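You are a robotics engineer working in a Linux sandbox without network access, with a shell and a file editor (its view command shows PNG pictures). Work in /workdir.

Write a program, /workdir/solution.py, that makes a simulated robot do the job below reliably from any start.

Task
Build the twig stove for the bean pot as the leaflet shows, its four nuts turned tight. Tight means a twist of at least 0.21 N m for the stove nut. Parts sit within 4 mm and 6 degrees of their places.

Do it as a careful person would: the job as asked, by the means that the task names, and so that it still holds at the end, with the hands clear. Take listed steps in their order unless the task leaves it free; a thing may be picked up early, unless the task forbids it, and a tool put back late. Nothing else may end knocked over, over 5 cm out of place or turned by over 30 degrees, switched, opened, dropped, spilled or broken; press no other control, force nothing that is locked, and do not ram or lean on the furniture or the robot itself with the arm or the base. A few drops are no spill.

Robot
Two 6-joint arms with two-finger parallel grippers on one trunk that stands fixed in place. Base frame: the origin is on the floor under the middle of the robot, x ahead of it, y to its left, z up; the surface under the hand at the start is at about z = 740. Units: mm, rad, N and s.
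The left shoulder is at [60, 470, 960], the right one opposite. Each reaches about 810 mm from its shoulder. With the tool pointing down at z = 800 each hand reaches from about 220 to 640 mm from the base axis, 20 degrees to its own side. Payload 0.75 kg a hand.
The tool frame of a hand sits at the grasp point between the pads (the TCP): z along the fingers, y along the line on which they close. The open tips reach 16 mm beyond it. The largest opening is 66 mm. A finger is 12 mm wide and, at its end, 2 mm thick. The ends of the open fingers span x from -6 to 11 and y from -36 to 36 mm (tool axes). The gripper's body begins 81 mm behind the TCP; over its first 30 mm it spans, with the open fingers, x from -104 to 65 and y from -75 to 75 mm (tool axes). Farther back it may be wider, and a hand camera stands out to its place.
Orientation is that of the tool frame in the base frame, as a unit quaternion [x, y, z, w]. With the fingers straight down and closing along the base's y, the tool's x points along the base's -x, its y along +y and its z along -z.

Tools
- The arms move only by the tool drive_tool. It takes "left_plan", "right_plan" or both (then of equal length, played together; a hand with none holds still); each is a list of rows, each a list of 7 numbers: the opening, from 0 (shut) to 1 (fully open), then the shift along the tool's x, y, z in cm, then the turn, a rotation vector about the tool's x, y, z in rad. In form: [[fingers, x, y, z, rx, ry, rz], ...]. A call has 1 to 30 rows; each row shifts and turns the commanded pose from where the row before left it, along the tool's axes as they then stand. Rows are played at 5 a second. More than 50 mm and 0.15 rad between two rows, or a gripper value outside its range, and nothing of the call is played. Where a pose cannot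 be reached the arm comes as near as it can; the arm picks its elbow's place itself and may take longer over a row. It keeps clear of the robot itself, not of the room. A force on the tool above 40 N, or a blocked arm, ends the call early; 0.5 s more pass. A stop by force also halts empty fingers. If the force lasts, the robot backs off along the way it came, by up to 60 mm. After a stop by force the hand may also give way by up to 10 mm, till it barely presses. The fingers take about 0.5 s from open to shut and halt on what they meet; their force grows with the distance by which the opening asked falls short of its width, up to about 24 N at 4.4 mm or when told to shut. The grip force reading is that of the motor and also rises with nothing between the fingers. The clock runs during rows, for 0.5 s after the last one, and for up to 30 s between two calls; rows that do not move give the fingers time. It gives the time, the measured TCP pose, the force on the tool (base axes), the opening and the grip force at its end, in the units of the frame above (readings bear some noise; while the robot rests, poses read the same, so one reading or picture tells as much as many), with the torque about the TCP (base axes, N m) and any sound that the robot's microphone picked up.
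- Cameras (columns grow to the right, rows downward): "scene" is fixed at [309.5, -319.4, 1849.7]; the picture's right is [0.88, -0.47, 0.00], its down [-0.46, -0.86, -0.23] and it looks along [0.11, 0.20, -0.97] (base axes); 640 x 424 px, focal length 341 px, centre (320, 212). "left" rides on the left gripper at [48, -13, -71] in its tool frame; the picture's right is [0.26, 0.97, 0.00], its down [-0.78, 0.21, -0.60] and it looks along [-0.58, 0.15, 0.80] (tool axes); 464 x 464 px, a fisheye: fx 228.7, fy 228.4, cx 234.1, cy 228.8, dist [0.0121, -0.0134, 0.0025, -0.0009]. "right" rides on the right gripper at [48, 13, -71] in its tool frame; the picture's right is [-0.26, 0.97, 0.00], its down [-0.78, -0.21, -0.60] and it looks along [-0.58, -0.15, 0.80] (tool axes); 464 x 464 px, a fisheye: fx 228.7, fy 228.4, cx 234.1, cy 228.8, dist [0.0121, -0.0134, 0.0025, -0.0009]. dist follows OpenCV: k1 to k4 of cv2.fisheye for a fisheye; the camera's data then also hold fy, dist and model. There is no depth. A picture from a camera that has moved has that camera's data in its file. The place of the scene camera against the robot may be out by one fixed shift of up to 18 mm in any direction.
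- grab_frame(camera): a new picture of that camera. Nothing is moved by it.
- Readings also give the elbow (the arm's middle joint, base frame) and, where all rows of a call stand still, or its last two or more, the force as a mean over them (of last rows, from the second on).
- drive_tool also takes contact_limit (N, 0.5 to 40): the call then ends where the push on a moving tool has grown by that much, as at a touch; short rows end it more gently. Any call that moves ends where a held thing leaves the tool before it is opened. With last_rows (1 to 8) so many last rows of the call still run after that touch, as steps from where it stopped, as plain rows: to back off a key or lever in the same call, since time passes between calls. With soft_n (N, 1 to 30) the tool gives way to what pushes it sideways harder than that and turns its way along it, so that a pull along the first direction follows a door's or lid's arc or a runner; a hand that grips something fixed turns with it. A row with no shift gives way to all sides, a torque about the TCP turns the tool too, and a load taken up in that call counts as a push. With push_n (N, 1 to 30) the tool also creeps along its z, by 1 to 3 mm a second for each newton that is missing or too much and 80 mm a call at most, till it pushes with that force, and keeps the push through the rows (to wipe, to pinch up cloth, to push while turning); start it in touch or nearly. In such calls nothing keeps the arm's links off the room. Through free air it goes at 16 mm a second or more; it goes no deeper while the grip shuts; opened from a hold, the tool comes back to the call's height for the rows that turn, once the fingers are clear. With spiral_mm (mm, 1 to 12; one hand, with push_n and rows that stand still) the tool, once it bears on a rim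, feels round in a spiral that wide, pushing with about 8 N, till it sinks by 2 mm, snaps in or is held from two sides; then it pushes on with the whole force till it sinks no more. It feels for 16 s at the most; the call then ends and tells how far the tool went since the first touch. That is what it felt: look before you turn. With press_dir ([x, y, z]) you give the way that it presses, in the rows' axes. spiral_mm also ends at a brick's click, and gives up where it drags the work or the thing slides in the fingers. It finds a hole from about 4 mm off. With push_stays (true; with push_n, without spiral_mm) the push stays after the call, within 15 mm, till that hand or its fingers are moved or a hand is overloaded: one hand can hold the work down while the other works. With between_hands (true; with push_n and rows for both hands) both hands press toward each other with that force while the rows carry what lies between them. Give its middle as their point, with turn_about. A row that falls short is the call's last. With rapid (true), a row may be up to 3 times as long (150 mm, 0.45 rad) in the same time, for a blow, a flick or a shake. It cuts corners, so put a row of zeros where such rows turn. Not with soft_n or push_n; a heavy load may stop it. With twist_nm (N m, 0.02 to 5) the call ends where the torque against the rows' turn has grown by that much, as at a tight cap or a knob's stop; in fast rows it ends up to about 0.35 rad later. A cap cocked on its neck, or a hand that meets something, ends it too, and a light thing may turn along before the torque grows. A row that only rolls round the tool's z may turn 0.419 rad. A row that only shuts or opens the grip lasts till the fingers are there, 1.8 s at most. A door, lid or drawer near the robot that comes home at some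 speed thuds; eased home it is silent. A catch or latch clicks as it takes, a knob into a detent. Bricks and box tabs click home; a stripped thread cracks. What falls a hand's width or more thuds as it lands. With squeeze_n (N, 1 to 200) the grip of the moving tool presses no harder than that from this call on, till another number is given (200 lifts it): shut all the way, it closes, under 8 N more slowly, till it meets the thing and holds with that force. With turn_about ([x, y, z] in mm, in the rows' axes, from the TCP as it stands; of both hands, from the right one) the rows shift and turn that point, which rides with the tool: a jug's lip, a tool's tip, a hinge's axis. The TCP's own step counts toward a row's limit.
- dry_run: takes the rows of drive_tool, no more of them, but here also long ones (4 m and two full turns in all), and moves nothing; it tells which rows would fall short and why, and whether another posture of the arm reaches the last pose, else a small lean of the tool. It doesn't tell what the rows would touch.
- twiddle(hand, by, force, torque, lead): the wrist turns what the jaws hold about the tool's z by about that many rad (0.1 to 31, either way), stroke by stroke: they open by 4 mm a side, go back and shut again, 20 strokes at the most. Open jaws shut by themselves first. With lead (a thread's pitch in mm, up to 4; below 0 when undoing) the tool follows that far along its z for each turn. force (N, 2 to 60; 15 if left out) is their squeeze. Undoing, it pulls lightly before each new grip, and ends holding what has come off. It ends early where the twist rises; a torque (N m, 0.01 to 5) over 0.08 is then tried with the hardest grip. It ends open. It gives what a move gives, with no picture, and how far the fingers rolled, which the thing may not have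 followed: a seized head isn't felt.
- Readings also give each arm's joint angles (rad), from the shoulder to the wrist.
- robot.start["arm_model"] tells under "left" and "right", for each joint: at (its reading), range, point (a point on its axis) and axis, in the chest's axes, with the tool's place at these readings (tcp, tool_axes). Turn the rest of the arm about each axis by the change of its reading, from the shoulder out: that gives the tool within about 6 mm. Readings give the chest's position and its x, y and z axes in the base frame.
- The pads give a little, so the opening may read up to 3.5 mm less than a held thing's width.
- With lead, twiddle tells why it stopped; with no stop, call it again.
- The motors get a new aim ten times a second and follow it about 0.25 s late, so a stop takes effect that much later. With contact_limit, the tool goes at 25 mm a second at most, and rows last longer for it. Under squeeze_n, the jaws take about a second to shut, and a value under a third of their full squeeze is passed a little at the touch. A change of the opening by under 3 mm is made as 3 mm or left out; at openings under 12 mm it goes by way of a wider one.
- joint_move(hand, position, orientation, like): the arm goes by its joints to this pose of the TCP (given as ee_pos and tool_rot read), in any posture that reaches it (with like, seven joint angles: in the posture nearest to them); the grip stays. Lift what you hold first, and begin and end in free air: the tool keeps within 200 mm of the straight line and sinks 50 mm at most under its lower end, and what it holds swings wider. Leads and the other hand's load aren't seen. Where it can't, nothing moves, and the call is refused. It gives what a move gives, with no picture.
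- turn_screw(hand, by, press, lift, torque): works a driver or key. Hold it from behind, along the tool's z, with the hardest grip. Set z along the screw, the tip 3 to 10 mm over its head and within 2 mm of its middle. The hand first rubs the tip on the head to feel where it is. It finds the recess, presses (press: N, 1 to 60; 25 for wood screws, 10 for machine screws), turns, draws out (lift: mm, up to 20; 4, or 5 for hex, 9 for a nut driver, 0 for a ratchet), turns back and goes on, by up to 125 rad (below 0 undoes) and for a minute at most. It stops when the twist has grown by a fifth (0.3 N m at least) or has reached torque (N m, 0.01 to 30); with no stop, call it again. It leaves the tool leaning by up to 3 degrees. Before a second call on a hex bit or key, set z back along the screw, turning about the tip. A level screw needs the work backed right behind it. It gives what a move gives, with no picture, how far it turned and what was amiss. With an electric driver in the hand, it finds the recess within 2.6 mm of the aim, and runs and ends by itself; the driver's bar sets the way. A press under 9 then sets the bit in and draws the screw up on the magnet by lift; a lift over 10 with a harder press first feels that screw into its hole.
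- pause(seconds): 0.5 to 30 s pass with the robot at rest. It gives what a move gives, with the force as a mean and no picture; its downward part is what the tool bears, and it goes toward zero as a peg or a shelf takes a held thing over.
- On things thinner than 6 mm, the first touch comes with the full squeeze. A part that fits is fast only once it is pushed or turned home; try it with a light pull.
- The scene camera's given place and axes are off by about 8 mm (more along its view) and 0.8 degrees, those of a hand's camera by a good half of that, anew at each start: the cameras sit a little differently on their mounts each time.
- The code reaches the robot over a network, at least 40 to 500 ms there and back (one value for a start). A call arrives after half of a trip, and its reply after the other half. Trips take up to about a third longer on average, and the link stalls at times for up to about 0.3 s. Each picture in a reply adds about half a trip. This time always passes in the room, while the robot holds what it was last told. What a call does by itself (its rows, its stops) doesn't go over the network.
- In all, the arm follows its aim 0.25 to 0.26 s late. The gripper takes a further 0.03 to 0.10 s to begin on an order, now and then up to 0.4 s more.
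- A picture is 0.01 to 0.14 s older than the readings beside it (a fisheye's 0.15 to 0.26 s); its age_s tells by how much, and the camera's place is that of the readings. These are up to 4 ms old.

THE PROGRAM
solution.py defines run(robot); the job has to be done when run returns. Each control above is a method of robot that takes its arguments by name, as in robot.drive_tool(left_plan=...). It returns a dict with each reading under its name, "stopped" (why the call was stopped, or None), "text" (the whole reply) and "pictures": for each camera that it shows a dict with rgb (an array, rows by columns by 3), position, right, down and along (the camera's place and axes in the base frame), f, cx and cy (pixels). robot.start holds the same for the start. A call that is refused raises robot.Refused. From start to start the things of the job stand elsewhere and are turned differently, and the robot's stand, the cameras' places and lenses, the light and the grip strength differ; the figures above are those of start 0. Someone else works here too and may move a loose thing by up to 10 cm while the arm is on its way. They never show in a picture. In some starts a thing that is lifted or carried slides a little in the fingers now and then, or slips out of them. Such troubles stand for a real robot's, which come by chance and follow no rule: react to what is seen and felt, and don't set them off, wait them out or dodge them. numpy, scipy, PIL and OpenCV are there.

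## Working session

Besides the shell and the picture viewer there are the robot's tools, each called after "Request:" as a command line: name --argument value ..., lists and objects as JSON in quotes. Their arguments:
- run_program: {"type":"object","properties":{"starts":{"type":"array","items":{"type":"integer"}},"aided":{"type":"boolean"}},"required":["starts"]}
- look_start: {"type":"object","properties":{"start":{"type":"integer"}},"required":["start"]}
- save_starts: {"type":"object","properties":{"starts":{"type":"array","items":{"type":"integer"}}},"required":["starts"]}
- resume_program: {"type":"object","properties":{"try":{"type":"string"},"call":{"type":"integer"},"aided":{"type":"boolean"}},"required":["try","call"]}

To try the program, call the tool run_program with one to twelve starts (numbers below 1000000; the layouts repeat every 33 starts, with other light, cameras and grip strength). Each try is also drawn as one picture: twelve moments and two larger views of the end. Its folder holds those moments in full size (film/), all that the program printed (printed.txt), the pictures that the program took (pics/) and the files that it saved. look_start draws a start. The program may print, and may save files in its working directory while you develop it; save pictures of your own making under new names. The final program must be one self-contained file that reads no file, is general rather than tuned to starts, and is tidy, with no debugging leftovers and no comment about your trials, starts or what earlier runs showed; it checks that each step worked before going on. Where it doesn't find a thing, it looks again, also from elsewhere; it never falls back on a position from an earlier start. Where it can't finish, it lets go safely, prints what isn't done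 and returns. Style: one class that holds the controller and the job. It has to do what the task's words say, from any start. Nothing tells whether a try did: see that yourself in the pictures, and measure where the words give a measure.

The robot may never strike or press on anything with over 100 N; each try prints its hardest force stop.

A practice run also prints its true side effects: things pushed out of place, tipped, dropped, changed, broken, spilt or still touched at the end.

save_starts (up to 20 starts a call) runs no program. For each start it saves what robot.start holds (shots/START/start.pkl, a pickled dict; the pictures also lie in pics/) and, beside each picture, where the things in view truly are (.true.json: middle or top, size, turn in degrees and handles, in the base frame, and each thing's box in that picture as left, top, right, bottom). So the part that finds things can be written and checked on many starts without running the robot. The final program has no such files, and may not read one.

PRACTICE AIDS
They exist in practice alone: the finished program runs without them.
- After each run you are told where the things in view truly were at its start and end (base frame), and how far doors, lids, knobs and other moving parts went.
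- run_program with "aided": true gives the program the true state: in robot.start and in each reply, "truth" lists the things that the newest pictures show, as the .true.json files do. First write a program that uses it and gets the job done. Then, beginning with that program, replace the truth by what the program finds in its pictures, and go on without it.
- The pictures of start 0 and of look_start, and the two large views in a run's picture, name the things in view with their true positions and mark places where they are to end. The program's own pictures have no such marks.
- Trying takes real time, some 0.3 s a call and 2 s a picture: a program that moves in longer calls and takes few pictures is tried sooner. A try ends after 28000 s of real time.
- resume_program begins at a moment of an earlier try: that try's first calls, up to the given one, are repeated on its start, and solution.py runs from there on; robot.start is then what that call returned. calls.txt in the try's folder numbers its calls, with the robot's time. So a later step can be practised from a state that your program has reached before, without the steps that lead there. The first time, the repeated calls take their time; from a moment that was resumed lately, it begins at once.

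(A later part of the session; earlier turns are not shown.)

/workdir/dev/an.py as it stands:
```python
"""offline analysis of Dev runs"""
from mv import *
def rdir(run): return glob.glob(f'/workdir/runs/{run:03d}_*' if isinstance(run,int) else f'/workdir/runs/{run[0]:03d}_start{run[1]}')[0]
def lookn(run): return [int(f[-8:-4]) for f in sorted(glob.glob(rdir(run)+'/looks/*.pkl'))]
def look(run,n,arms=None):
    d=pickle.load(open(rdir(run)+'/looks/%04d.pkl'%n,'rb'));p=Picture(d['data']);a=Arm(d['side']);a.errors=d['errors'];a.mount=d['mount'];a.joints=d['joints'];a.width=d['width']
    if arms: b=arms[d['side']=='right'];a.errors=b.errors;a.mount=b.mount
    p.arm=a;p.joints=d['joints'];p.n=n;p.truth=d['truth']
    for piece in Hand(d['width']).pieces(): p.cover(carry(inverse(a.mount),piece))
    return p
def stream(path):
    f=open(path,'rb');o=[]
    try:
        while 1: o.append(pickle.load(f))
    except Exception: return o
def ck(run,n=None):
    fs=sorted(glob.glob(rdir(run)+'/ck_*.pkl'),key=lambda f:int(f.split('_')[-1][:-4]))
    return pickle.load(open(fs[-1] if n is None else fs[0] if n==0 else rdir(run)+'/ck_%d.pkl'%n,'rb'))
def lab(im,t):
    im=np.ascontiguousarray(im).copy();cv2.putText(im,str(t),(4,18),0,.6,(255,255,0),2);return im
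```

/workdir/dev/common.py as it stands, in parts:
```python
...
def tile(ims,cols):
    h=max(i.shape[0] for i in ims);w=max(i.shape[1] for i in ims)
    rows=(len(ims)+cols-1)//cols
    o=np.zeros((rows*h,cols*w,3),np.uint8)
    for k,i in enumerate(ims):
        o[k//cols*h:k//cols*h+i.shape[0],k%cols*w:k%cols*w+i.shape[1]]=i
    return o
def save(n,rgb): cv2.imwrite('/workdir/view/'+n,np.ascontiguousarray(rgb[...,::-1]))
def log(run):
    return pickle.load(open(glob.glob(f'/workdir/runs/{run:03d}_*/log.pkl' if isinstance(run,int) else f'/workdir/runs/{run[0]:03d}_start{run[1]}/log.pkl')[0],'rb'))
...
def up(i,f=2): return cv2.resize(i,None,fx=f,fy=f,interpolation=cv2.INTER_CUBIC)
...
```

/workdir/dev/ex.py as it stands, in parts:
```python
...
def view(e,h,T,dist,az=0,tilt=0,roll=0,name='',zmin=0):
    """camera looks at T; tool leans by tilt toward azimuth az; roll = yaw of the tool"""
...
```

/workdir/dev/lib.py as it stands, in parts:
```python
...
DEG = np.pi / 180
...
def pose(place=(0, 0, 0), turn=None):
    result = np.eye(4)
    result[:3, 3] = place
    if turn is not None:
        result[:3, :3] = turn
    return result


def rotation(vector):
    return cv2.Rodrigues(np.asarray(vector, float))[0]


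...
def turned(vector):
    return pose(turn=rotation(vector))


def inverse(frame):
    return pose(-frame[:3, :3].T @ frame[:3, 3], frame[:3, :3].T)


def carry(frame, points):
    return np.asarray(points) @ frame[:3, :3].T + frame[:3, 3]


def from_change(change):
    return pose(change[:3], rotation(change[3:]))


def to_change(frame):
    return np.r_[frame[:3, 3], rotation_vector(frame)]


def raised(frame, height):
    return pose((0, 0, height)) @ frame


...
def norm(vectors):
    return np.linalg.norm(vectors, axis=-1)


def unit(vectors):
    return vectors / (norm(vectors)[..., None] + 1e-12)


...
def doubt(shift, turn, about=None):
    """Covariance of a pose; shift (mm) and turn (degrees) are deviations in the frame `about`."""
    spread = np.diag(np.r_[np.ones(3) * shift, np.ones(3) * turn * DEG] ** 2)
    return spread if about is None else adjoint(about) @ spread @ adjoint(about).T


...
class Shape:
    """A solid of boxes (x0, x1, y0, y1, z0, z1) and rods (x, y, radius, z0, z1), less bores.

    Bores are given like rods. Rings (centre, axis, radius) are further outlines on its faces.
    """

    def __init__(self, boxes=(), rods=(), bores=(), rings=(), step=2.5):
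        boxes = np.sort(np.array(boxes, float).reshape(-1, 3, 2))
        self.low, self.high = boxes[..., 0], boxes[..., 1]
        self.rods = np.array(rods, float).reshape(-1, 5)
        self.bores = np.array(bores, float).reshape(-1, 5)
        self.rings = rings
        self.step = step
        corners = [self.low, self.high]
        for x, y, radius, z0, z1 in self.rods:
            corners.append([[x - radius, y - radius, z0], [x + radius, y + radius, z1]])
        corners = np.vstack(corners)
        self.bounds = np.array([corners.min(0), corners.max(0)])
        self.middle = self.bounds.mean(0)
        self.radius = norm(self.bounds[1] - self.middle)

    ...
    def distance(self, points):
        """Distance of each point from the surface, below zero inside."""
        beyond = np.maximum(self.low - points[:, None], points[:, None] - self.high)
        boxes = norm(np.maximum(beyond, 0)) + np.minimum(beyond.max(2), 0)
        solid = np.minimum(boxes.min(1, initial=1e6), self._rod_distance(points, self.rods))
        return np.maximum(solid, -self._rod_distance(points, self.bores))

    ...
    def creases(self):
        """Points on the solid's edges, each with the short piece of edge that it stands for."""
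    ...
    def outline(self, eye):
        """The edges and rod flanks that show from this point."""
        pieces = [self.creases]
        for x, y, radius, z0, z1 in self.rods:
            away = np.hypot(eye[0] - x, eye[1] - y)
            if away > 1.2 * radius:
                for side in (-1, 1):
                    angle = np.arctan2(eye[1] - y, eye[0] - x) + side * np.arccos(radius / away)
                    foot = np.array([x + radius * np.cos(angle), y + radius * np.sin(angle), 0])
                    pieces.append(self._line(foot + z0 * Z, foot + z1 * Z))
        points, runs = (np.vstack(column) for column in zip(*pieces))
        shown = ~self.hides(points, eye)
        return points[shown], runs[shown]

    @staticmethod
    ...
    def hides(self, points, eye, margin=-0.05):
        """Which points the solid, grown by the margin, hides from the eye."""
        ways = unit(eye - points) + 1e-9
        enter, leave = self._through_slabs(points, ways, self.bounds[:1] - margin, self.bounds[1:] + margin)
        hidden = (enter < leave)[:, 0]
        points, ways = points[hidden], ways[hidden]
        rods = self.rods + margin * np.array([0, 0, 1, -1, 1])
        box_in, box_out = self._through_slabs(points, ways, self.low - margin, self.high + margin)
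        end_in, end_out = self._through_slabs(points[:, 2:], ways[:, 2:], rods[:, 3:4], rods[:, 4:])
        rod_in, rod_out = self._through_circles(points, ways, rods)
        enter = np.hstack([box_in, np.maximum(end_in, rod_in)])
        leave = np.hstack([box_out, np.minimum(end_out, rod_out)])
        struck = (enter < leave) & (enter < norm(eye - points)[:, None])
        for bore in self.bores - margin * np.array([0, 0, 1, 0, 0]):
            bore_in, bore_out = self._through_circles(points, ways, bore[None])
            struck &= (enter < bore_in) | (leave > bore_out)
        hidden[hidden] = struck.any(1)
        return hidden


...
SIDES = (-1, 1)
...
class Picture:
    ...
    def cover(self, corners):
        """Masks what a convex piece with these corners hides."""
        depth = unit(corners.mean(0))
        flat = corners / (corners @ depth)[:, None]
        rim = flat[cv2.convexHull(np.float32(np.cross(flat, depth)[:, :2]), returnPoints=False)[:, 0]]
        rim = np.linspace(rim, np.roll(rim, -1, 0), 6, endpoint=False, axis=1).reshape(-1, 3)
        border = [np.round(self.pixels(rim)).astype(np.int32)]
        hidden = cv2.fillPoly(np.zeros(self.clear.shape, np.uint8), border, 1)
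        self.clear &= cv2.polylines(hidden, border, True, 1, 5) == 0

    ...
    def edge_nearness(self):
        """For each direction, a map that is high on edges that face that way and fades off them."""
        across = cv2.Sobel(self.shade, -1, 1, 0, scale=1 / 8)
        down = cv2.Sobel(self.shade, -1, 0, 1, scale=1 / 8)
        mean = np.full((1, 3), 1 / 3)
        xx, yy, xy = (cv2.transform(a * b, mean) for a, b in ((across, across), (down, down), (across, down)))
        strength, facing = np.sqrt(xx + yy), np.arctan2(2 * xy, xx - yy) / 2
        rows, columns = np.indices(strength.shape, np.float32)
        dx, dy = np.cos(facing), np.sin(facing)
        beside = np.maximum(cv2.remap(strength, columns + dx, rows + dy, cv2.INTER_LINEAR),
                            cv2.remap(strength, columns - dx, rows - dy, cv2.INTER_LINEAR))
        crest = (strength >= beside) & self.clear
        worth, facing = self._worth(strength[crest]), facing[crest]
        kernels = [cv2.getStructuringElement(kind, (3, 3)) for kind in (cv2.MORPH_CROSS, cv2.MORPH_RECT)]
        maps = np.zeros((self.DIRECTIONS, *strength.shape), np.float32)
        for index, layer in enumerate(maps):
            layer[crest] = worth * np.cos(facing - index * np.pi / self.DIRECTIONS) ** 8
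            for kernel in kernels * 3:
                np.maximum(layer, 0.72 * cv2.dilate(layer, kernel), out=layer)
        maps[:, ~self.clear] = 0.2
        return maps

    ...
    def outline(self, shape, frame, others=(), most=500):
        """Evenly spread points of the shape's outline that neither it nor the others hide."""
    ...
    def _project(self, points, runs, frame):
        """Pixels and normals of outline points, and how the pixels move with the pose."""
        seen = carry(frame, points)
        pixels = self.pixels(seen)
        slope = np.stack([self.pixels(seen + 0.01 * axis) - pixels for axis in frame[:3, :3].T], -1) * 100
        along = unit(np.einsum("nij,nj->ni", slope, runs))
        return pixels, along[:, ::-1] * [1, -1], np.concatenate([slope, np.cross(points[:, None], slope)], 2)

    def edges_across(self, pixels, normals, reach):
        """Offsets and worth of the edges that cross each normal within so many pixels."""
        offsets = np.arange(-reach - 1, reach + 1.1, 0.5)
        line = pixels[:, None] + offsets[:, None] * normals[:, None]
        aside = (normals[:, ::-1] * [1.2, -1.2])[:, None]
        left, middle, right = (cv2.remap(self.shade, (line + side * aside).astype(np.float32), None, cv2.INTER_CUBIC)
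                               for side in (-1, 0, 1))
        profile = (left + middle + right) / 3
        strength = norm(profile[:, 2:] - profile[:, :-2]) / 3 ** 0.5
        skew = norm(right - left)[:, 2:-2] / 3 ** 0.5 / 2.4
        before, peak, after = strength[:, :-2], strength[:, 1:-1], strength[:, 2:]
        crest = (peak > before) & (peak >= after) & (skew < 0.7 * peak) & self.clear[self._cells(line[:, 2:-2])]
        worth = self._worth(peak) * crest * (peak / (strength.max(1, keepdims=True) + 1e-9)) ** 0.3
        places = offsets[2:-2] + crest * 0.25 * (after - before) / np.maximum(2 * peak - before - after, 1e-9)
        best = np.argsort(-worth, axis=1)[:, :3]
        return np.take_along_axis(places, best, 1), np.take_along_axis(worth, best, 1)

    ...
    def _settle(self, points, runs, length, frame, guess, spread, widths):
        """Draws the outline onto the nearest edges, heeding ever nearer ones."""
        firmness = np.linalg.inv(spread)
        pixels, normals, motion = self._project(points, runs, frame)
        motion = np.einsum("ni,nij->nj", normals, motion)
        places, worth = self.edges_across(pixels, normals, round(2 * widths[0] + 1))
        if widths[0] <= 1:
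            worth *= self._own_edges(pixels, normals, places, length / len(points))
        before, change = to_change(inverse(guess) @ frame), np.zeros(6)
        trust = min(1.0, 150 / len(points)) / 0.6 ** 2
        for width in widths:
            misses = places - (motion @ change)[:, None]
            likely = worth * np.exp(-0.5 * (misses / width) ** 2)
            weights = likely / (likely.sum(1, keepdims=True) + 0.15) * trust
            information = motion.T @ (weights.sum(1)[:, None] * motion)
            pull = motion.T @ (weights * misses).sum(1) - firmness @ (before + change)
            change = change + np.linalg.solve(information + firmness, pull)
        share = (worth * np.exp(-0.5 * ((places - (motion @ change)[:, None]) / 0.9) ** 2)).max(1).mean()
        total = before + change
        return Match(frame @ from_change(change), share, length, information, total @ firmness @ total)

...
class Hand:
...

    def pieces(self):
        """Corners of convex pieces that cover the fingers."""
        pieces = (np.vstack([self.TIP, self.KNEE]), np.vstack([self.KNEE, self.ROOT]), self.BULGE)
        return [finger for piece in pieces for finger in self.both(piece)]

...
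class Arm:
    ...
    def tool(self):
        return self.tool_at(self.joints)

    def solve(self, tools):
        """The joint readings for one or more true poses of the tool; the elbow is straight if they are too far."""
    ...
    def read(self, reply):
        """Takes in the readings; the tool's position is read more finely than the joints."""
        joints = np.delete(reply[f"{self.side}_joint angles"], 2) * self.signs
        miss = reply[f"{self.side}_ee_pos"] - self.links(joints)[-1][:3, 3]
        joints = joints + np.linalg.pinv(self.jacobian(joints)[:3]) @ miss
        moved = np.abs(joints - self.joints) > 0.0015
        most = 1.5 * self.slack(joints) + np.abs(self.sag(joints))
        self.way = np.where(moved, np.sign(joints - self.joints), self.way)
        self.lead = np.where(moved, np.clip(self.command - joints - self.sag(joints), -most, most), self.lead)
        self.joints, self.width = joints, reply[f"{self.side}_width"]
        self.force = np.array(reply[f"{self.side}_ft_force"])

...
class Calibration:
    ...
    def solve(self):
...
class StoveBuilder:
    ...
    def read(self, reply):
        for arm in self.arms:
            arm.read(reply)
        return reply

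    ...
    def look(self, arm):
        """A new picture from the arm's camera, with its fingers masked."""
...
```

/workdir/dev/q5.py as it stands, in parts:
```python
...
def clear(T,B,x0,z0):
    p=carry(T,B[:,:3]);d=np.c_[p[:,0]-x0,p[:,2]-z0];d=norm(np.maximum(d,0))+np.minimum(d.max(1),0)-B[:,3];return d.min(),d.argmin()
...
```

View /workdir/view/a.png

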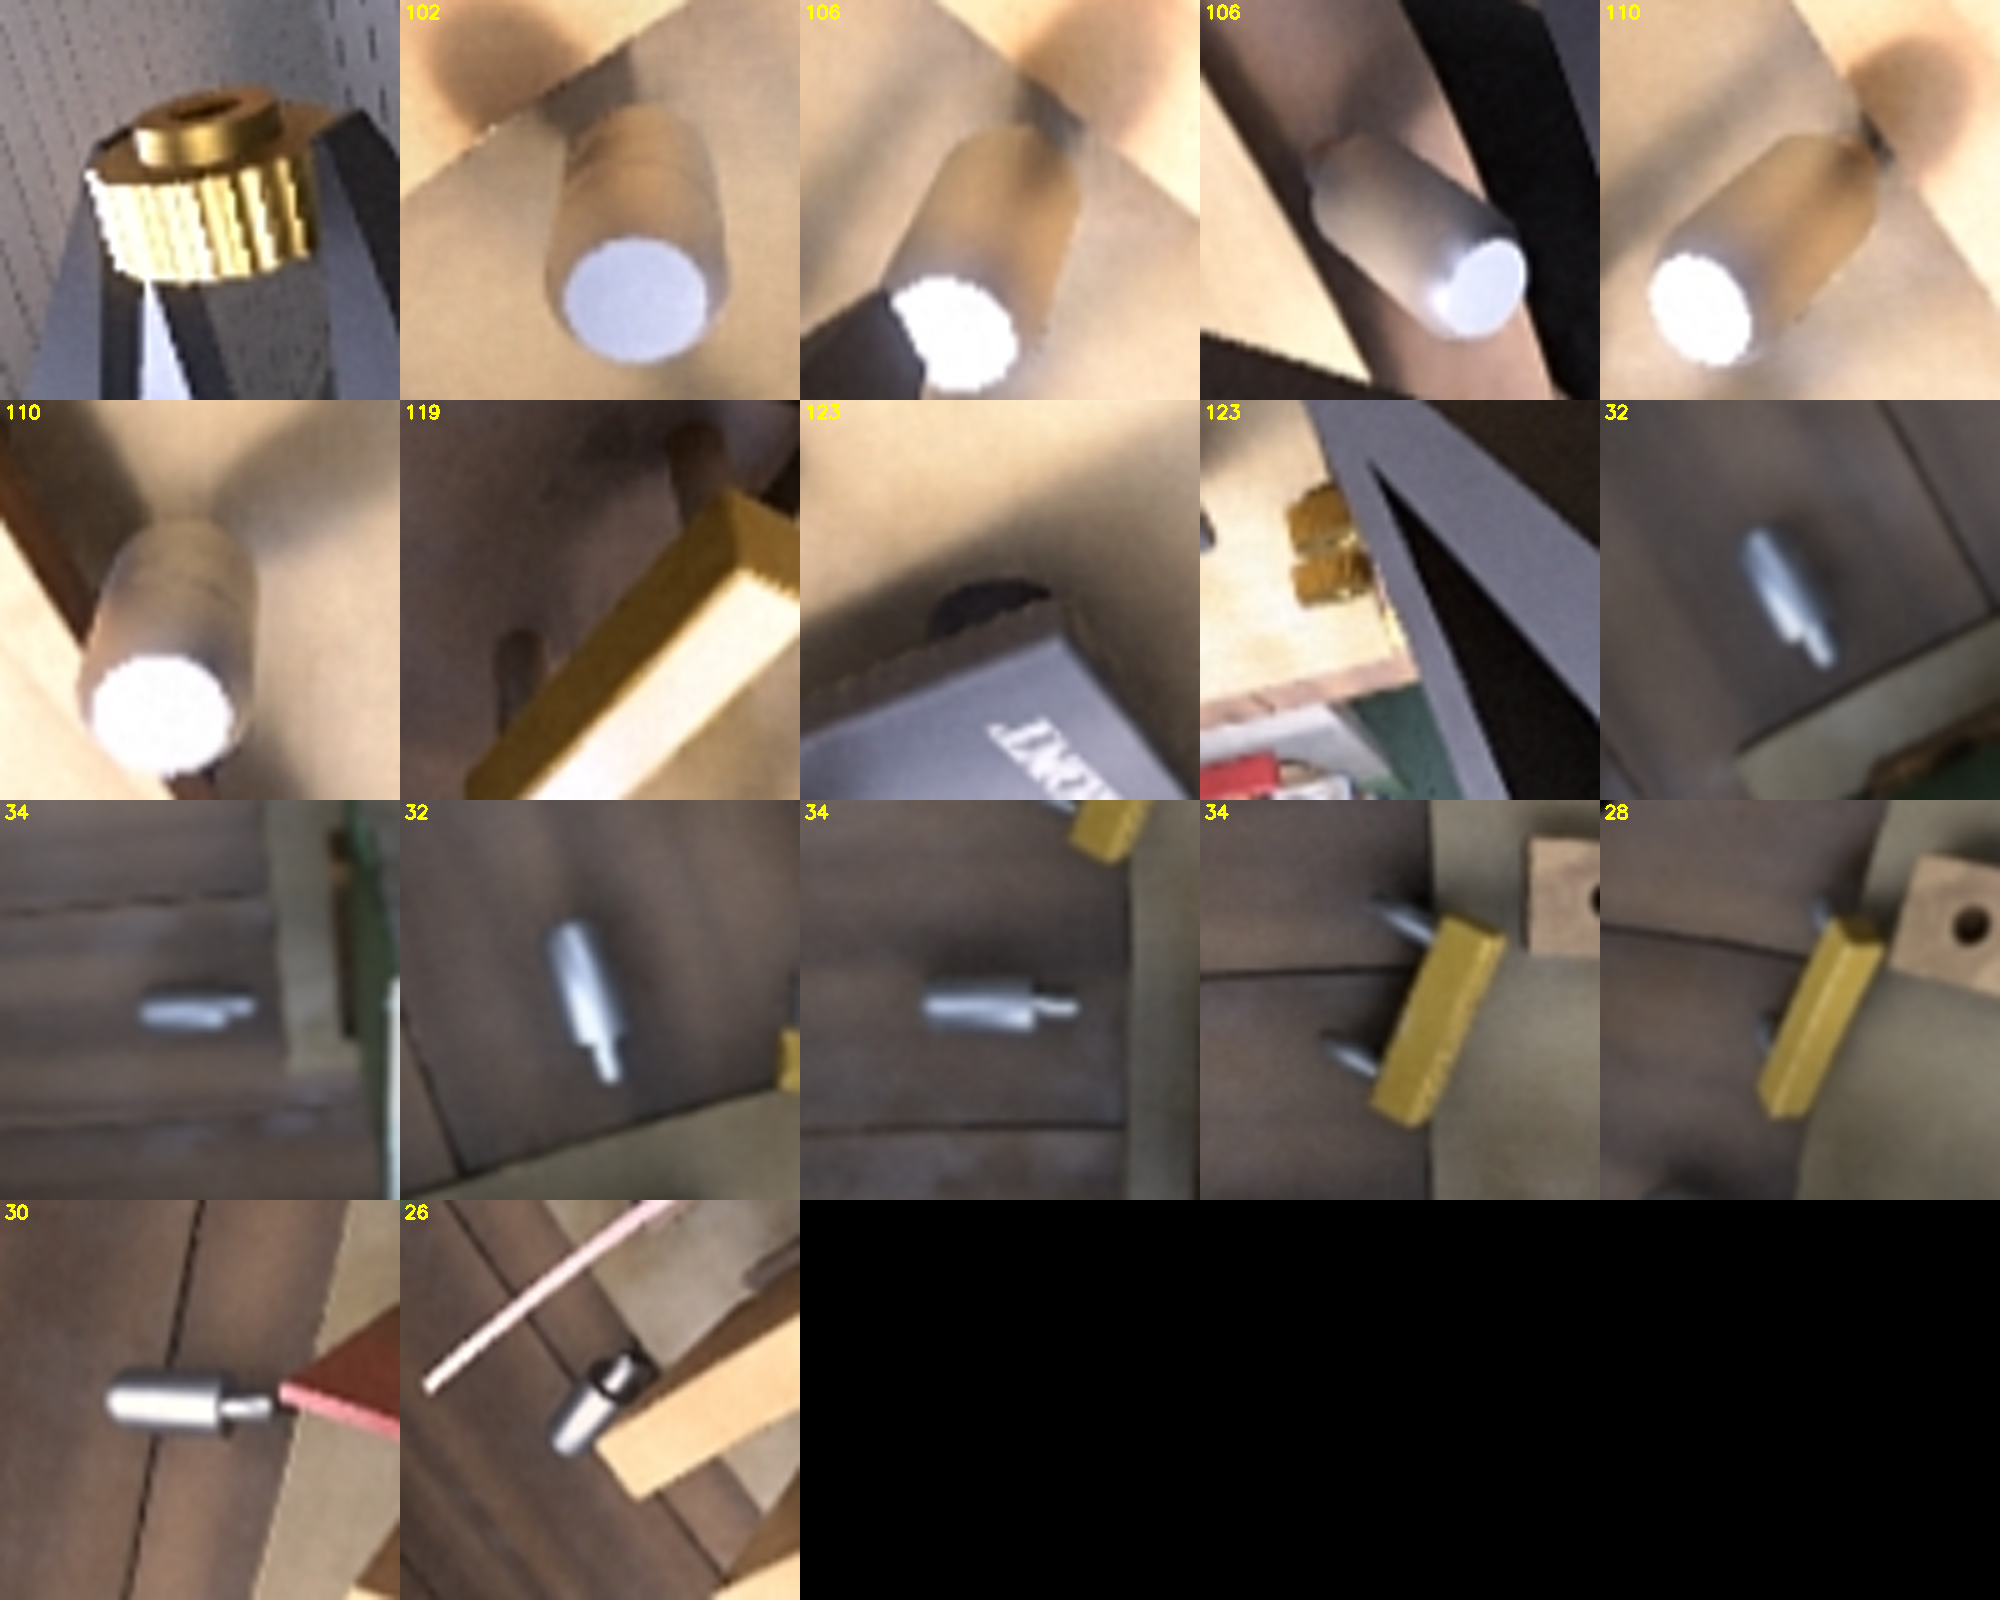

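```bash
cd /workdir/dev; mkdir -p old; cp -r src old/src1; cp lib.py old/lib1.py
python3 - <<'E'
import re
p='/workdir/dev/src/a_head.py';s=open(p).read()
s=s.replace('''def rotation(vector):''','''def poses(places, turns):
    result = np.tile(np.eye(4), (len(places), 1, 1))
    result[:, :3, 3], result[:, :3, :3] = places, turns
    return result


def rotation(vector):''')
s=s.replace('''def carry(frame, points):
    return np.asarray(points) @ frame[:3, :3].T + frame[:3, 3]
''','''def carry(frame, points):
    return np.asarray(points) @ frame[:3, :3].T + frame[:3, 3]


def carry_all(frames, points):
    return points @ frames[:, :3, :3].transpose(0, 2, 1) + frames[:, None, :3, 3]
''')
s=s.replace('''def raised(frame, height):
    return pose((0, 0, height)) @ frame
''','''def raised(frame, height, up=Z):
    return pose(height * up) @ frame


def spins(count):
    """So many evenly spread turns about the z axis."""
    return np.array([turned(Z * 2 * np.pi * index / count) for index in range(count)])


def grid(x0, x1, y0, y1, step):
    return np.array([(x, y, 0) for x in np.arange(x0, x1 + 1, step) for y in np.arange(y0, y1 + 1, step)], float)
''')
open(p,'w').write(s)
p='/workdir/dev/src/b_shape.py';s=open(p).read()
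s=s.replace('''further outlines on its faces.
    """

    def __init__(self, boxes=(), rods=(), bores=(), rings=(), step=2.5):''','''further outlines on its faces.
    Between the two heights `rounded` it shows no edges.
    """

    def __init__(self, boxes=(), rods=(), bores=(), rings=(), rounded=(0, 0), step=2.5):''')
s=s.replace('''        self.rings = rings
        self.step = step
''','''        self.rings, self.rounded, self.step = rings, rounded, step
''')
s=s.replace('''        """The edges and rod flanks that show from this point."""''','''        """The edges, and the flanks of the rods as seen from this point."""''')
s=s.replace('''        shown = ~self.hides(points, eye)
        return points[shown], runs[shown]
''','''        sharp = (points[:, 2] <= self.rounded[0]) | (points[:, 2] >= self.rounded[1])
        return points[sharp], runs[sharp]

    @cached_property
    def balls(self):
        """Balls (x, y, z, radius) of no size along the edges, which stand for the solid on a move."""
        points = self.creases[0]
        points = points[np.unique(np.round(points / 7), axis=0, return_index=True)[1]]
        return np.c_[points, np.zeros(len(points))]
''')
s=s.replace('''        hidden = (enter < leave)[:, 0]
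''','''        hidden = (enter < leave)[:, 0]
        if not hidden.any():
            return hidden
''')
s=s.rstrip('\n')+'''


class Thing:
    """A shape at a pose. A part of the stove also has a kind and, once it is fitted, a seat."""

    def __init__(self, shape, frame, kind=None):
        self.shape, self.pose, self.kind, self.seat = shape, frame, kind, None

    @property
    def middle(self):
        return carry(self.pose, self.shape.middle)


def screened(points, eye, things):
    """Which of the points the things hide from the eye."""
    hidden = np.zeros(len(points), bool)
    for thing in things:
        back = inverse(thing.pose)
        hidden |= thing.shape.hides(carry(back, points), carry(back, eye), 0.7)
    return hidden


def clearance(frames, balls, things, most=30.0):
    """For each frame, the least gap between the things and the balls that ride in that frame."""
    centres = carry_all(frames, balls[:, :3])
    radii = np.broadcast_to(balls[:, 3], centres.shape[:2])
    gaps = np.full(radii.shape, most)
    for thing in things:
        near = norm(centres - thing.middle) < thing.shape.radius + radii + gaps
        local = carry(inverse(thing.pose), centres[near])
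        close = norm(local - np.clip(local, *thing.shape.bounds)) <= np.maximum(radii[near] + gaps[near], 0)
        near[near] = close
        gaps[near] = np.minimum(gaps[near], thing.shape.distance(local[close]) - radii[near])
    return gaps.min(1)


'''
open(p,'w').write(s)
E
cat > src/d_vision.py <<'E'
# ---------------------------------------------------------------------------------- pictures

class Picture:
    """A camera's picture and its edges; `frame` is the pose of the camera."""

    DIRECTIONS = 8
    CONTRAST = 0.025
    PINHOLE = (1 / 3, 2 / 15, 17 / 315, 62 / 2835)

    def __init__(self, data):
        rgb = np.asarray(data["rgb"], np.float32)
        self.rgb = np.asarray(data["rgb"], np.uint8) #DEV
        axes = np.array([data["right"], data["down"], data["along"]]).T
        self.frame = pose(data["position"], Rotation.from_matrix(axes).as_matrix())
        self.focal = np.array([data["f"], data.get("fy", data["f"])], np.float32)
        self.centre = np.array([data["cx"], data["cy"]], np.float32)
        self.bend = np.float32([*data.get("dist", self.PINHOLE)[::-1], 1])
        rows, columns = np.indices(rgb.shape[:2])
        self.clear = np.hypot(columns - self.centre[0], rows - self.centre[1]) < 1.065 * self.focal[0]
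        self.clear[[0, 1, -2, -1]] = self.clear[:, [0, 1, -2, -1]] = False
        self.shade = cv2.GaussianBlur(np.log(rgb + 60), (0, 0), 0.6)
        self.arm = self.joints = None

    @property
    def eye(self):
        return self.frame[:3, 3]

    def cover(self, corners):
        """Masks what a convex piece with these corners hides."""
        depth = unit(corners.mean(0))
        flat = corners / (corners @ depth)[:, None]
        rim = flat[cv2.convexHull(np.float32(np.cross(flat, depth)[:, :2]), returnPoints=False)[:, 0]]
        rim = np.linspace(rim, np.roll(rim, -1, 0), 6, endpoint=False, axis=1).reshape(-1, 3)
        border = [np.round(self.pixels(rim)).astype(np.int32)]
        hidden = cv2.fillPoly(np.zeros(self.clear.shape, np.uint8), border, 1)
        self.clear &= cv2.polylines(hidden, border, True, 1, 5) == 0

    def pixels(self, points):
        """Where points of the camera's frame show."""
        aside = np.sqrt(points[..., 0] ** 2 + points[..., 1] ** 2 + 1e-12)
        angle = np.arctan2(aside, points[..., 2])
        scale = angle * np.polyval(self.bend, np.minimum(angle, 1.4) ** 2) / aside
        return points[..., :2] * scale[..., None] * self.focal + self.centre

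    def cells(self, pixels):
        rows, columns = self.clear.shape
        return (np.clip(pixels[..., 1] + 0.5, 0, rows - 1).astype(int),
                np.clip(pixels[..., 0] + 0.5, 0, columns - 1).astype(int))

    def shows(self, points, things=()):
        """Which points of the base frame are in view."""
        shown = self.clear[self.cells(self.pixels(carry(inverse(self.frame), points)))]
        shown[shown] = ~screened(points[shown], self.eye, things)
        return shown

    def _worth(self, strength):
        return strength ** 2 / (strength ** 2 + self.CONTRAST ** 2)

    @cached_property
    def edge_nearness(self):
        """For each direction, a map that is high on edges that face that way and fades off them."""
        across = cv2.Sobel(self.shade, -1, 1, 0, scale=1 / 8)
        down = cv2.Sobel(self.shade, -1, 0, 1, scale=1 / 8)
        mean = np.full((1, 3), 1 / 3)
        xx, yy, xy = (cv2.transform(a * b, mean) for a, b in ((across, across), (down, down), (across, down)))
        strength, facing = np.sqrt(xx + yy), np.arctan2(2 * xy, xx - yy) / 2
        rows, columns = np.indices(strength.shape, np.float32)
        dx, dy = np.cos(facing), np.sin(facing)
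        beside = np.maximum(cv2.remap(strength, columns + dx, rows + dy, cv2.INTER_LINEAR),
                            cv2.remap(strength, columns - dx, rows - dy, cv2.INTER_LINEAR))
        crest = (strength >= beside) & self.clear
        worth, facing = self._worth(strength[crest]), facing[crest]
        kernels = [cv2.getStructuringElement(kind, (3, 3)) for kind in (cv2.MORPH_CROSS, cv2.MORPH_RECT)]
        maps = np.zeros((self.DIRECTIONS, *strength.shape), np.float32)
        for index, layer in enumerate(maps):
            layer[crest] = worth * np.cos(facing - index * np.pi / self.DIRECTIONS) ** 8
            for kernel in kernels * 3:
                np.maximum(layer, 0.72 * cv2.dilate(layer, kernel), out=layer)
        maps[:, ~self.clear] = 0.2
        return maps

    def edges_across(self, pixels, normals, reach):
        """Offsets and worth of the edges that cross each normal within so many pixels."""
        offsets = np.arange(-reach - 1, reach + 1.1, 0.5)
        line = pixels[:, None] + offsets[:, None] * normals[:, None]
        aside = (normals[:, ::-1] * [1.2, -1.2])[:, None]
        left, middle, right = (cv2.remap(self.shade, (line + side * aside).astype(np.float32), None, cv2.INTER_CUBIC)
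                               for side in (-1, 0, 1))
        profile = (left + middle + right) / 3
        strength = norm(profile[:, 2:] - profile[:, :-2]) / 3 ** 0.5
        skew = norm(right - left)[:, 2:-2] / 3 ** 0.5 / 2.4
        before, peak, after = strength[:, :-2], strength[:, 1:-1], strength[:, 2:]
        crest = (peak > before) & (peak >= after) & (skew < 0.7 * peak) & self.clear[self.cells(line[:, 2:-2])]
        worth = self._worth(peak) * crest * (peak / (strength.max(1, keepdims=True) + 1e-9)) ** 0.3
        places = offsets[2:-2] + crest * 0.25 * (after - before) / np.maximum(2 * peak - before - after, 1e-9)
        best = np.argsort(-worth, axis=1)[:, :3]
        return np.take_along_axis(places, best, 1), np.take_along_axis(worth, best, 1)


class Trace:
    """Evenly spread points of as much of a shape's outline as a picture can show."""

    def __init__(self, picture, shape, frame, others, most):
        self.picture, self.back = picture, inverse(picture.frame)
        eye, seen = carry(inverse(frame), picture.eye), self.back @ frame
        points, runs = shape.outline(eye)
        pixels = picture.pixels(carry(seen, points))
        strokes = picture.pixels(carry(seen, points + runs)) - pixels
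        lengths = norm(strokes) * picture.clear[picture.cells(pixels)]
        spacing = max(2.0, lengths.sum() / most)
        chosen = np.diff(np.floor(np.cumsum(np.minimum(lengths, spacing)) / spacing), prepend=0) > 0
        chosen[chosen] = ~shape.hides(points[chosen], eye)
        chosen[chosen] = ~screened(carry(frame, points[chosen]), picture.eye, others)
        self.points, self.runs = points[chosen], runs[chosen]
        self.length = np.maximum(lengths[chosen], spacing).sum()
        facing = np.arctan2(-strokes[chosen, 0], strokes[chosen, 1]) / np.pi
        self.facing = np.round(facing * picture.DIRECTIONS).astype(int) % picture.DIRECTIONS

    def __len__(self):
        return len(self.points)

    def nearness(self, frames):
        """For each of some poses near the trace's own, how near its points lie to edges, summed up."""
        pixels = self.picture.pixels(carry_all(np.float32(self.back @ frames), np.float32(self.points)))
        return self.picture.edge_nearness[(self.facing, *self.picture.cells(pixels))].sum(1)

    def project(self, frame):
        """Pixels and normals of the points, and how the pixels move with the pose."""
        frame = self.back @ frame
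        seen = carry(frame, self.points)
        pixels = self.picture.pixels(seen)
        slope = np.stack([self.picture.pixels(seen + 0.01 * axis) - pixels for axis in frame[:3, :3].T], -1) * 100
        along = unit(np.einsum("nij,nj->ni", slope, self.runs))
        return pixels, along[:, ::-1] * [1, -1], np.concatenate([slope, np.cross(self.points[:, None], slope)], 2)

    def edges(self, frame, reach):
        """How the points move across the outline with the pose, and the edges that lie that way.

        At a short reach, an edge counts only for the line of the outline that it is nearest to.
        """
        pixels, normals, motion = self.project(frame)
        motion = np.einsum("ni,nij->nj", normals, motion)
        places, worth = self.picture.edges_across(pixels, normals, reach)
        if reach <= 3:
            pixels, normals = np.float32(pixels), np.float32(normals)
            tangents = normals[:, ::-1] * np.float32([1, -1])
            across, along = (ways @ pixels.T - (ways * pixels).sum(1, keepdims=True) for ways in (normals, tangents))
            across *= (np.abs(along) < 0.6 * self.length / len(self)) & (np.abs(normals @ normals.T) > 0.9)
            worth *= places < 0.6 * np.where(across > 0.8, across, np.inf).min(1, keepdims=True)
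            worth *= places > 0.6 * np.where(across < -0.8, across, -np.inf).max(1, keepdims=True)
        return motion, places, worth


class Match:
    """A shape's pose as fitted to pictures.

    `share` is how much of its visible outline lies on their edges, `length` that outline's length
    in pixels, `information` what the pictures alone tell of the pose, and `surprise` how far the
    pose is from the one expected, in squared deviations.
    """

    def __init__(self, frame, share=0.0, length=0.0, information=np.zeros((6, 6)), surprise=0.0):
        self.pose, self.share, self.length = frame, share, length
        self.information, self.surprise = information, surprise

    @property
    def merit(self):
        return self.share - 0.002 * self.surprise


class Fit:
    """Fits a shape to the edges of some pictures, near a guess of its pose with a given covariance."""

    def __init__(self, pictures, shape, guess, spread, others=()):
        self.pictures, self.shape, self.others = pictures, shape, others
        self.guess, self.spread, self.firmness = guess, spread, np.linalg.inv(spread)

    def _traces(self, frame, most):
        most = max(100, most / len(self.pictures))
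        traces = (Trace(picture, self.shape, frame, self.others, most) for picture in self.pictures)
        return [trace for trace in traces if len(trace) >= 10]

    def _search(self, traces, count):
        """Promising poses, by annealed random search."""
        random, total = np.random.default_rng(0), sum(map(len, traces))
        root = np.linalg.cholesky(self.spread)
        scaled = np.vstack([trace.project(self.guess)[2] for trace in traces]).reshape(-1, 6) @ root
        sizes, ways = np.linalg.eigh(scaled.T @ scaled / total)
        sizes, root = np.sqrt(np.maximum(sizes, 1e-9)), root @ ways

        def frames(draws):
            changes = draws @ root.T
            return self.guess @ poses(changes[:, :3], Rotation.from_rotvec(changes[:, 3:]).as_matrix())

        def scores(draws):
            tried = frames(draws)
            return sum(trace.nearness(tried) for trace in traces) / total - 0.002 * (draws ** 2).sum(1)

        draws = random.normal(size=(int(np.clip(12 * np.prod(1 + sizes / 2), 200, 2500)), 6))
        draws[0] = 0
        values = scores(draws)
        for keep, tries, stride in ((24, 16, 3.0), (14, 20, 2.0), (8, 24, 1.2), (count, 30, 0.7)):
            leaders = []
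            for index in np.argsort(-values)[:200]:
                if len(leaders) < keep and (norm((draws[leaders] - draws[index]) * sizes) > 2.5).all():
                    leaders.append(index)
            steps = random.normal(size=(len(leaders), tries, 6)) * np.minimum(0.6 * stride / sizes, 0.6)
            steps[:, 0] = 0
            trials = draws[leaders, None] + steps
            values = scores(trials.reshape(-1, 6)).reshape(-1, tries)
            draws, values = trials[np.arange(len(leaders)), values.argmax(1)], values.max(1)
        return list(frames(draws[values > 0.8 * values.max() - 0.01]))

    def _settle(self, traces, frame, widths):
        """Draws the outline onto the nearest edges, heeding ever nearer ones."""
        edges = [trace.edges(frame, round(2 * widths[0] + 1)) for trace in traces]
        motion, places, worth = (np.vstack(column) for column in zip(*edges))
        before, change = to_change(inverse(self.guess) @ frame), np.zeros(6)
        trust = min(1.0, 150 / len(places)) / 0.6 ** 2
        for width in widths:
            misses = places - (motion @ change)[:, None]
            likely = worth * np.exp(-0.5 * (misses / width) ** 2)
            weights = likely / (likely.sum(1, keepdims=True) + 0.15) * trust
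            information = motion.T @ (weights.sum(1)[:, None] * motion)
            pull = motion.T @ (weights * misses).sum(1) - self.firmness @ (before + change)
            change = change + np.linalg.solve(information + self.firmness, pull)
        share = (worth * np.exp(-0.5 * ((places - (motion @ change)[:, None]) / 0.9) ** 2)).max(1).mean()
        length, total = sum(trace.length for trace in traces), before + change
        return Match(frame @ from_change(change), share, length, information, total @ self.firmness @ total)

    def best(self, rivals=4):
        """The best match, after so many rival poses have been followed up."""
        few, traces = self._traces(self.guess, 220), self._traces(self.guess, 450)
        if not few or not traces:
            return Match(self.guess)
        starts = self._search(few, rivals) + [self.guess]
        best = max((self._settle(traces, start, (2, 2, 1.5, 1.5, 1, 1, 1)) for start in starts), key=merit)
        traces = self._traces(best.pose, 900)
        if not traces:
            return Match(self.guess)
        for widths in ((1.5, 1.5, 1.2, 1, 1), (1, 0.8, 0.7, 0.7), (0.7, 0.7, 0.7)):
            best = self._settle(traces, best.pose, widths)
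        return best


def merit(match):
    return match.merit


def scan(pictures, shape, stances, places, others=(), most=60):
    """Tries each stance of the shape at all of some neighbouring places; gives scores and poses, best first."""
    found = []
    for stance in stances:
        frames = poses(places + stance[:3, 3], stance[:3, :3])
        traces = [Trace(picture, shape, pose(places.mean(0)) @ stance, others, most) for picture in pictures]
        scores = sum(trace.nearness(frames) for trace in traces) / (sum(map(len, traces)) + 10)
        found.append((scores.max(), frames[scores.argmax()]))
    return sorted(found, key=lambda pair: -pair[0])


E
python3 - <<'E'
p='/workdir/dev/src/e_arm.py';s=open(p).read()
s=s.replace('''    def pieces(self):''','''    def hides(self, points, eye):
        return np.zeros(len(points), bool)

    def pieces(self):''')
open(p,'w').write(s)
E
cat > mv.py <<'E'
import os
os.environ['OPENBLAS_NUM_THREADS']='1'
from common import *
from lib import *
import time,sys
COL=[(255,0,0),(0,255,0),(0,255,255),(255,0,255)]
def draw(pic,things,f=2,at=None,half=60):
    im=up(pic.rgb,f)
    for k,t in enumerate(things):
        tr=Trace(pic,t.shape,t.pose,[o for o in things if o is not t],5000)
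        for u in (pic.pixels(carry(tr.back@t.pose,tr.points))+.5)*f-.5: cv2.circle(im,tuple(np.round(u*8).astype(int)),5,COL[k%4],-1,cv2.LINE_AA,3)
    if at is not None:
        u=(pic.pixels(carry(inverse(pic.frame),at))+.5)*f;im=cv2.getRectSubPix(im,(int(2*half*f),)*2,(float(int(u[0]))+.5,float(int(u[1]))+.5))
    return im
E
python3 - <<'E'
p='/workdir/dev/an.py';s=open(p).read()
s=s.replace("p.arm=a;p.joints=d['joints'];","p.arm=a;p.joints=d['joints'];p.frame=a.tool@a.mount;")
open(p,'w').write(s)
E
sh build.sh; cat > q9.py <<'E'
from an import *
import t1
c=ck(15)
def opt(make,par,jobs,steps):
    par=dict(par);G=[Fit(P,make(**par),g,sp).best().pose for P,g,sp in jobs]
    def val(par,upd=False):
        sh=make(**par);v=0
        for i,((P,g,sp),T) in enumerate(zip(jobs,G)):
            f=Fit(P,sh,g,sp);tr=f._traces(T,3000)
            for w in((1.2,1,1),(.8,.7,.7)): m=f._settle(tr,T,w);T=m.pose
            v+=m.share
            if upd:G[i]=T
        return v/len(jobs)
    for it in range(4):
        for k,d in steps.items():
            ds=np.linspace(-2,2,9)*d*.7**it;v=np.array([val(dict(par,**{k:par[k]+x})) for x in ds]);w=np.exp((v-v.max())/.004);par[k]+=w@ds/w.sum()
        v=val(par,True)
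    print({k:round(float(x),2) for k,x in par.items()},v,[T[:3,3] for T in G]);return make(**par),G
ims=[]
def show(sh,G,jobs,half=35):
    for T,(P,_,_) in zip(G,jobs):
        t=Thing(sh,T)
        for p in P[:2]: ims.append(draw(p,[t],175/half,t.middle,half))
sp=doubt((3,3,1.5),(.3,.3,.1));P=[look(18,n) for n in(102,106,110)]
a29=pickle.load(open('arms10_29.pkl','rb'))
jobs=[(P,pose((327,-413,752)),sp),(P[::2],pose((266,-376,752)),sp),([look((10,29),n,a29) for n in(30,32)],pose((670,-247,749),rotation(Z*13*DEG)@rotation(Y*np.pi/2))@pose((0,0,-22.5)),doubt((1,3,3),(5,1,.1)))]
sh,G=opt(lambda rp,hp,rb,hb,rt:Shape(rods=[(0,0,rp,0,hp),(0,0,rb,hp,hb),(0,0,rt,hb,45)],rounded=(hb-.1,44.9),step=.6),dict(rp=3.6,hp=14,rb=9.2,hb=41,rt=7),jobs,dict(rt=.3,rb=.3,hp=1,rp=.3));show(sh,G,jobs)
jobs=[([look(18,n) for n in(119,114,106)],pose((347,-548,740),rotation(-Z*9*DEG)),doubt((3,3,1.5),(.3,.3,3)))]
sh,G=opt(lambda rp,hp,d,l,w:Shape([(-l,l,-w,w,hp,36)],[(d*s,0,rp,0,hp) for s in SIDES],step=.6),dict(rp=3.6,hp=24,d=21,l=29,w=6),jobs,dict(hp=1,l=.3,w=.2,d=.5,rp=.3));show(sh,G,jobs,70)
jobs=[([look(18,n) for n in(97,95)],pose((300,20,1010-22)),doubt((4,4,4),(3,3,.1)))]
sh,G=opt(lambda r,h,H:Shape(rods=[(0,0,r,H,h),(0,0,13.8,h,15)],bores=[(0,0,3.8,H,15)],step=.6),dict(r=8.3,h=4.5,H=0),jobs,dict(r=.3,h=.4,H=.4));show(sh,G,jobs)
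save('a.png',tile(ims,5))
E
time python3 q9.py
```

```text
{'rp': 3.66, 'hp': 12.47, 'rb': 9.61, 'hb': 41.0, 'rt': 7.18} 0.5449538311367896 [array([ 331.69, -411.01,  751.96]), array([ 269.06, -373.33,  752.16]), array([ 650.01, -250.51,  748.74])]
{'rp': 3.36, 'hp': 23.16, 'd': 21.25, 'l': 28.48, 'w': 5.82} 0.6179937596074631 [array([ 352.4 , -543.58,  741.42])]
{'r': 7.94, 'h': 3.64, 'H': -0.2} 0.67453451890095 [array([302.08,  21.55, 990.53])]
real	0m4.991s
user	0m4.871s
sys	0m0.100s
```

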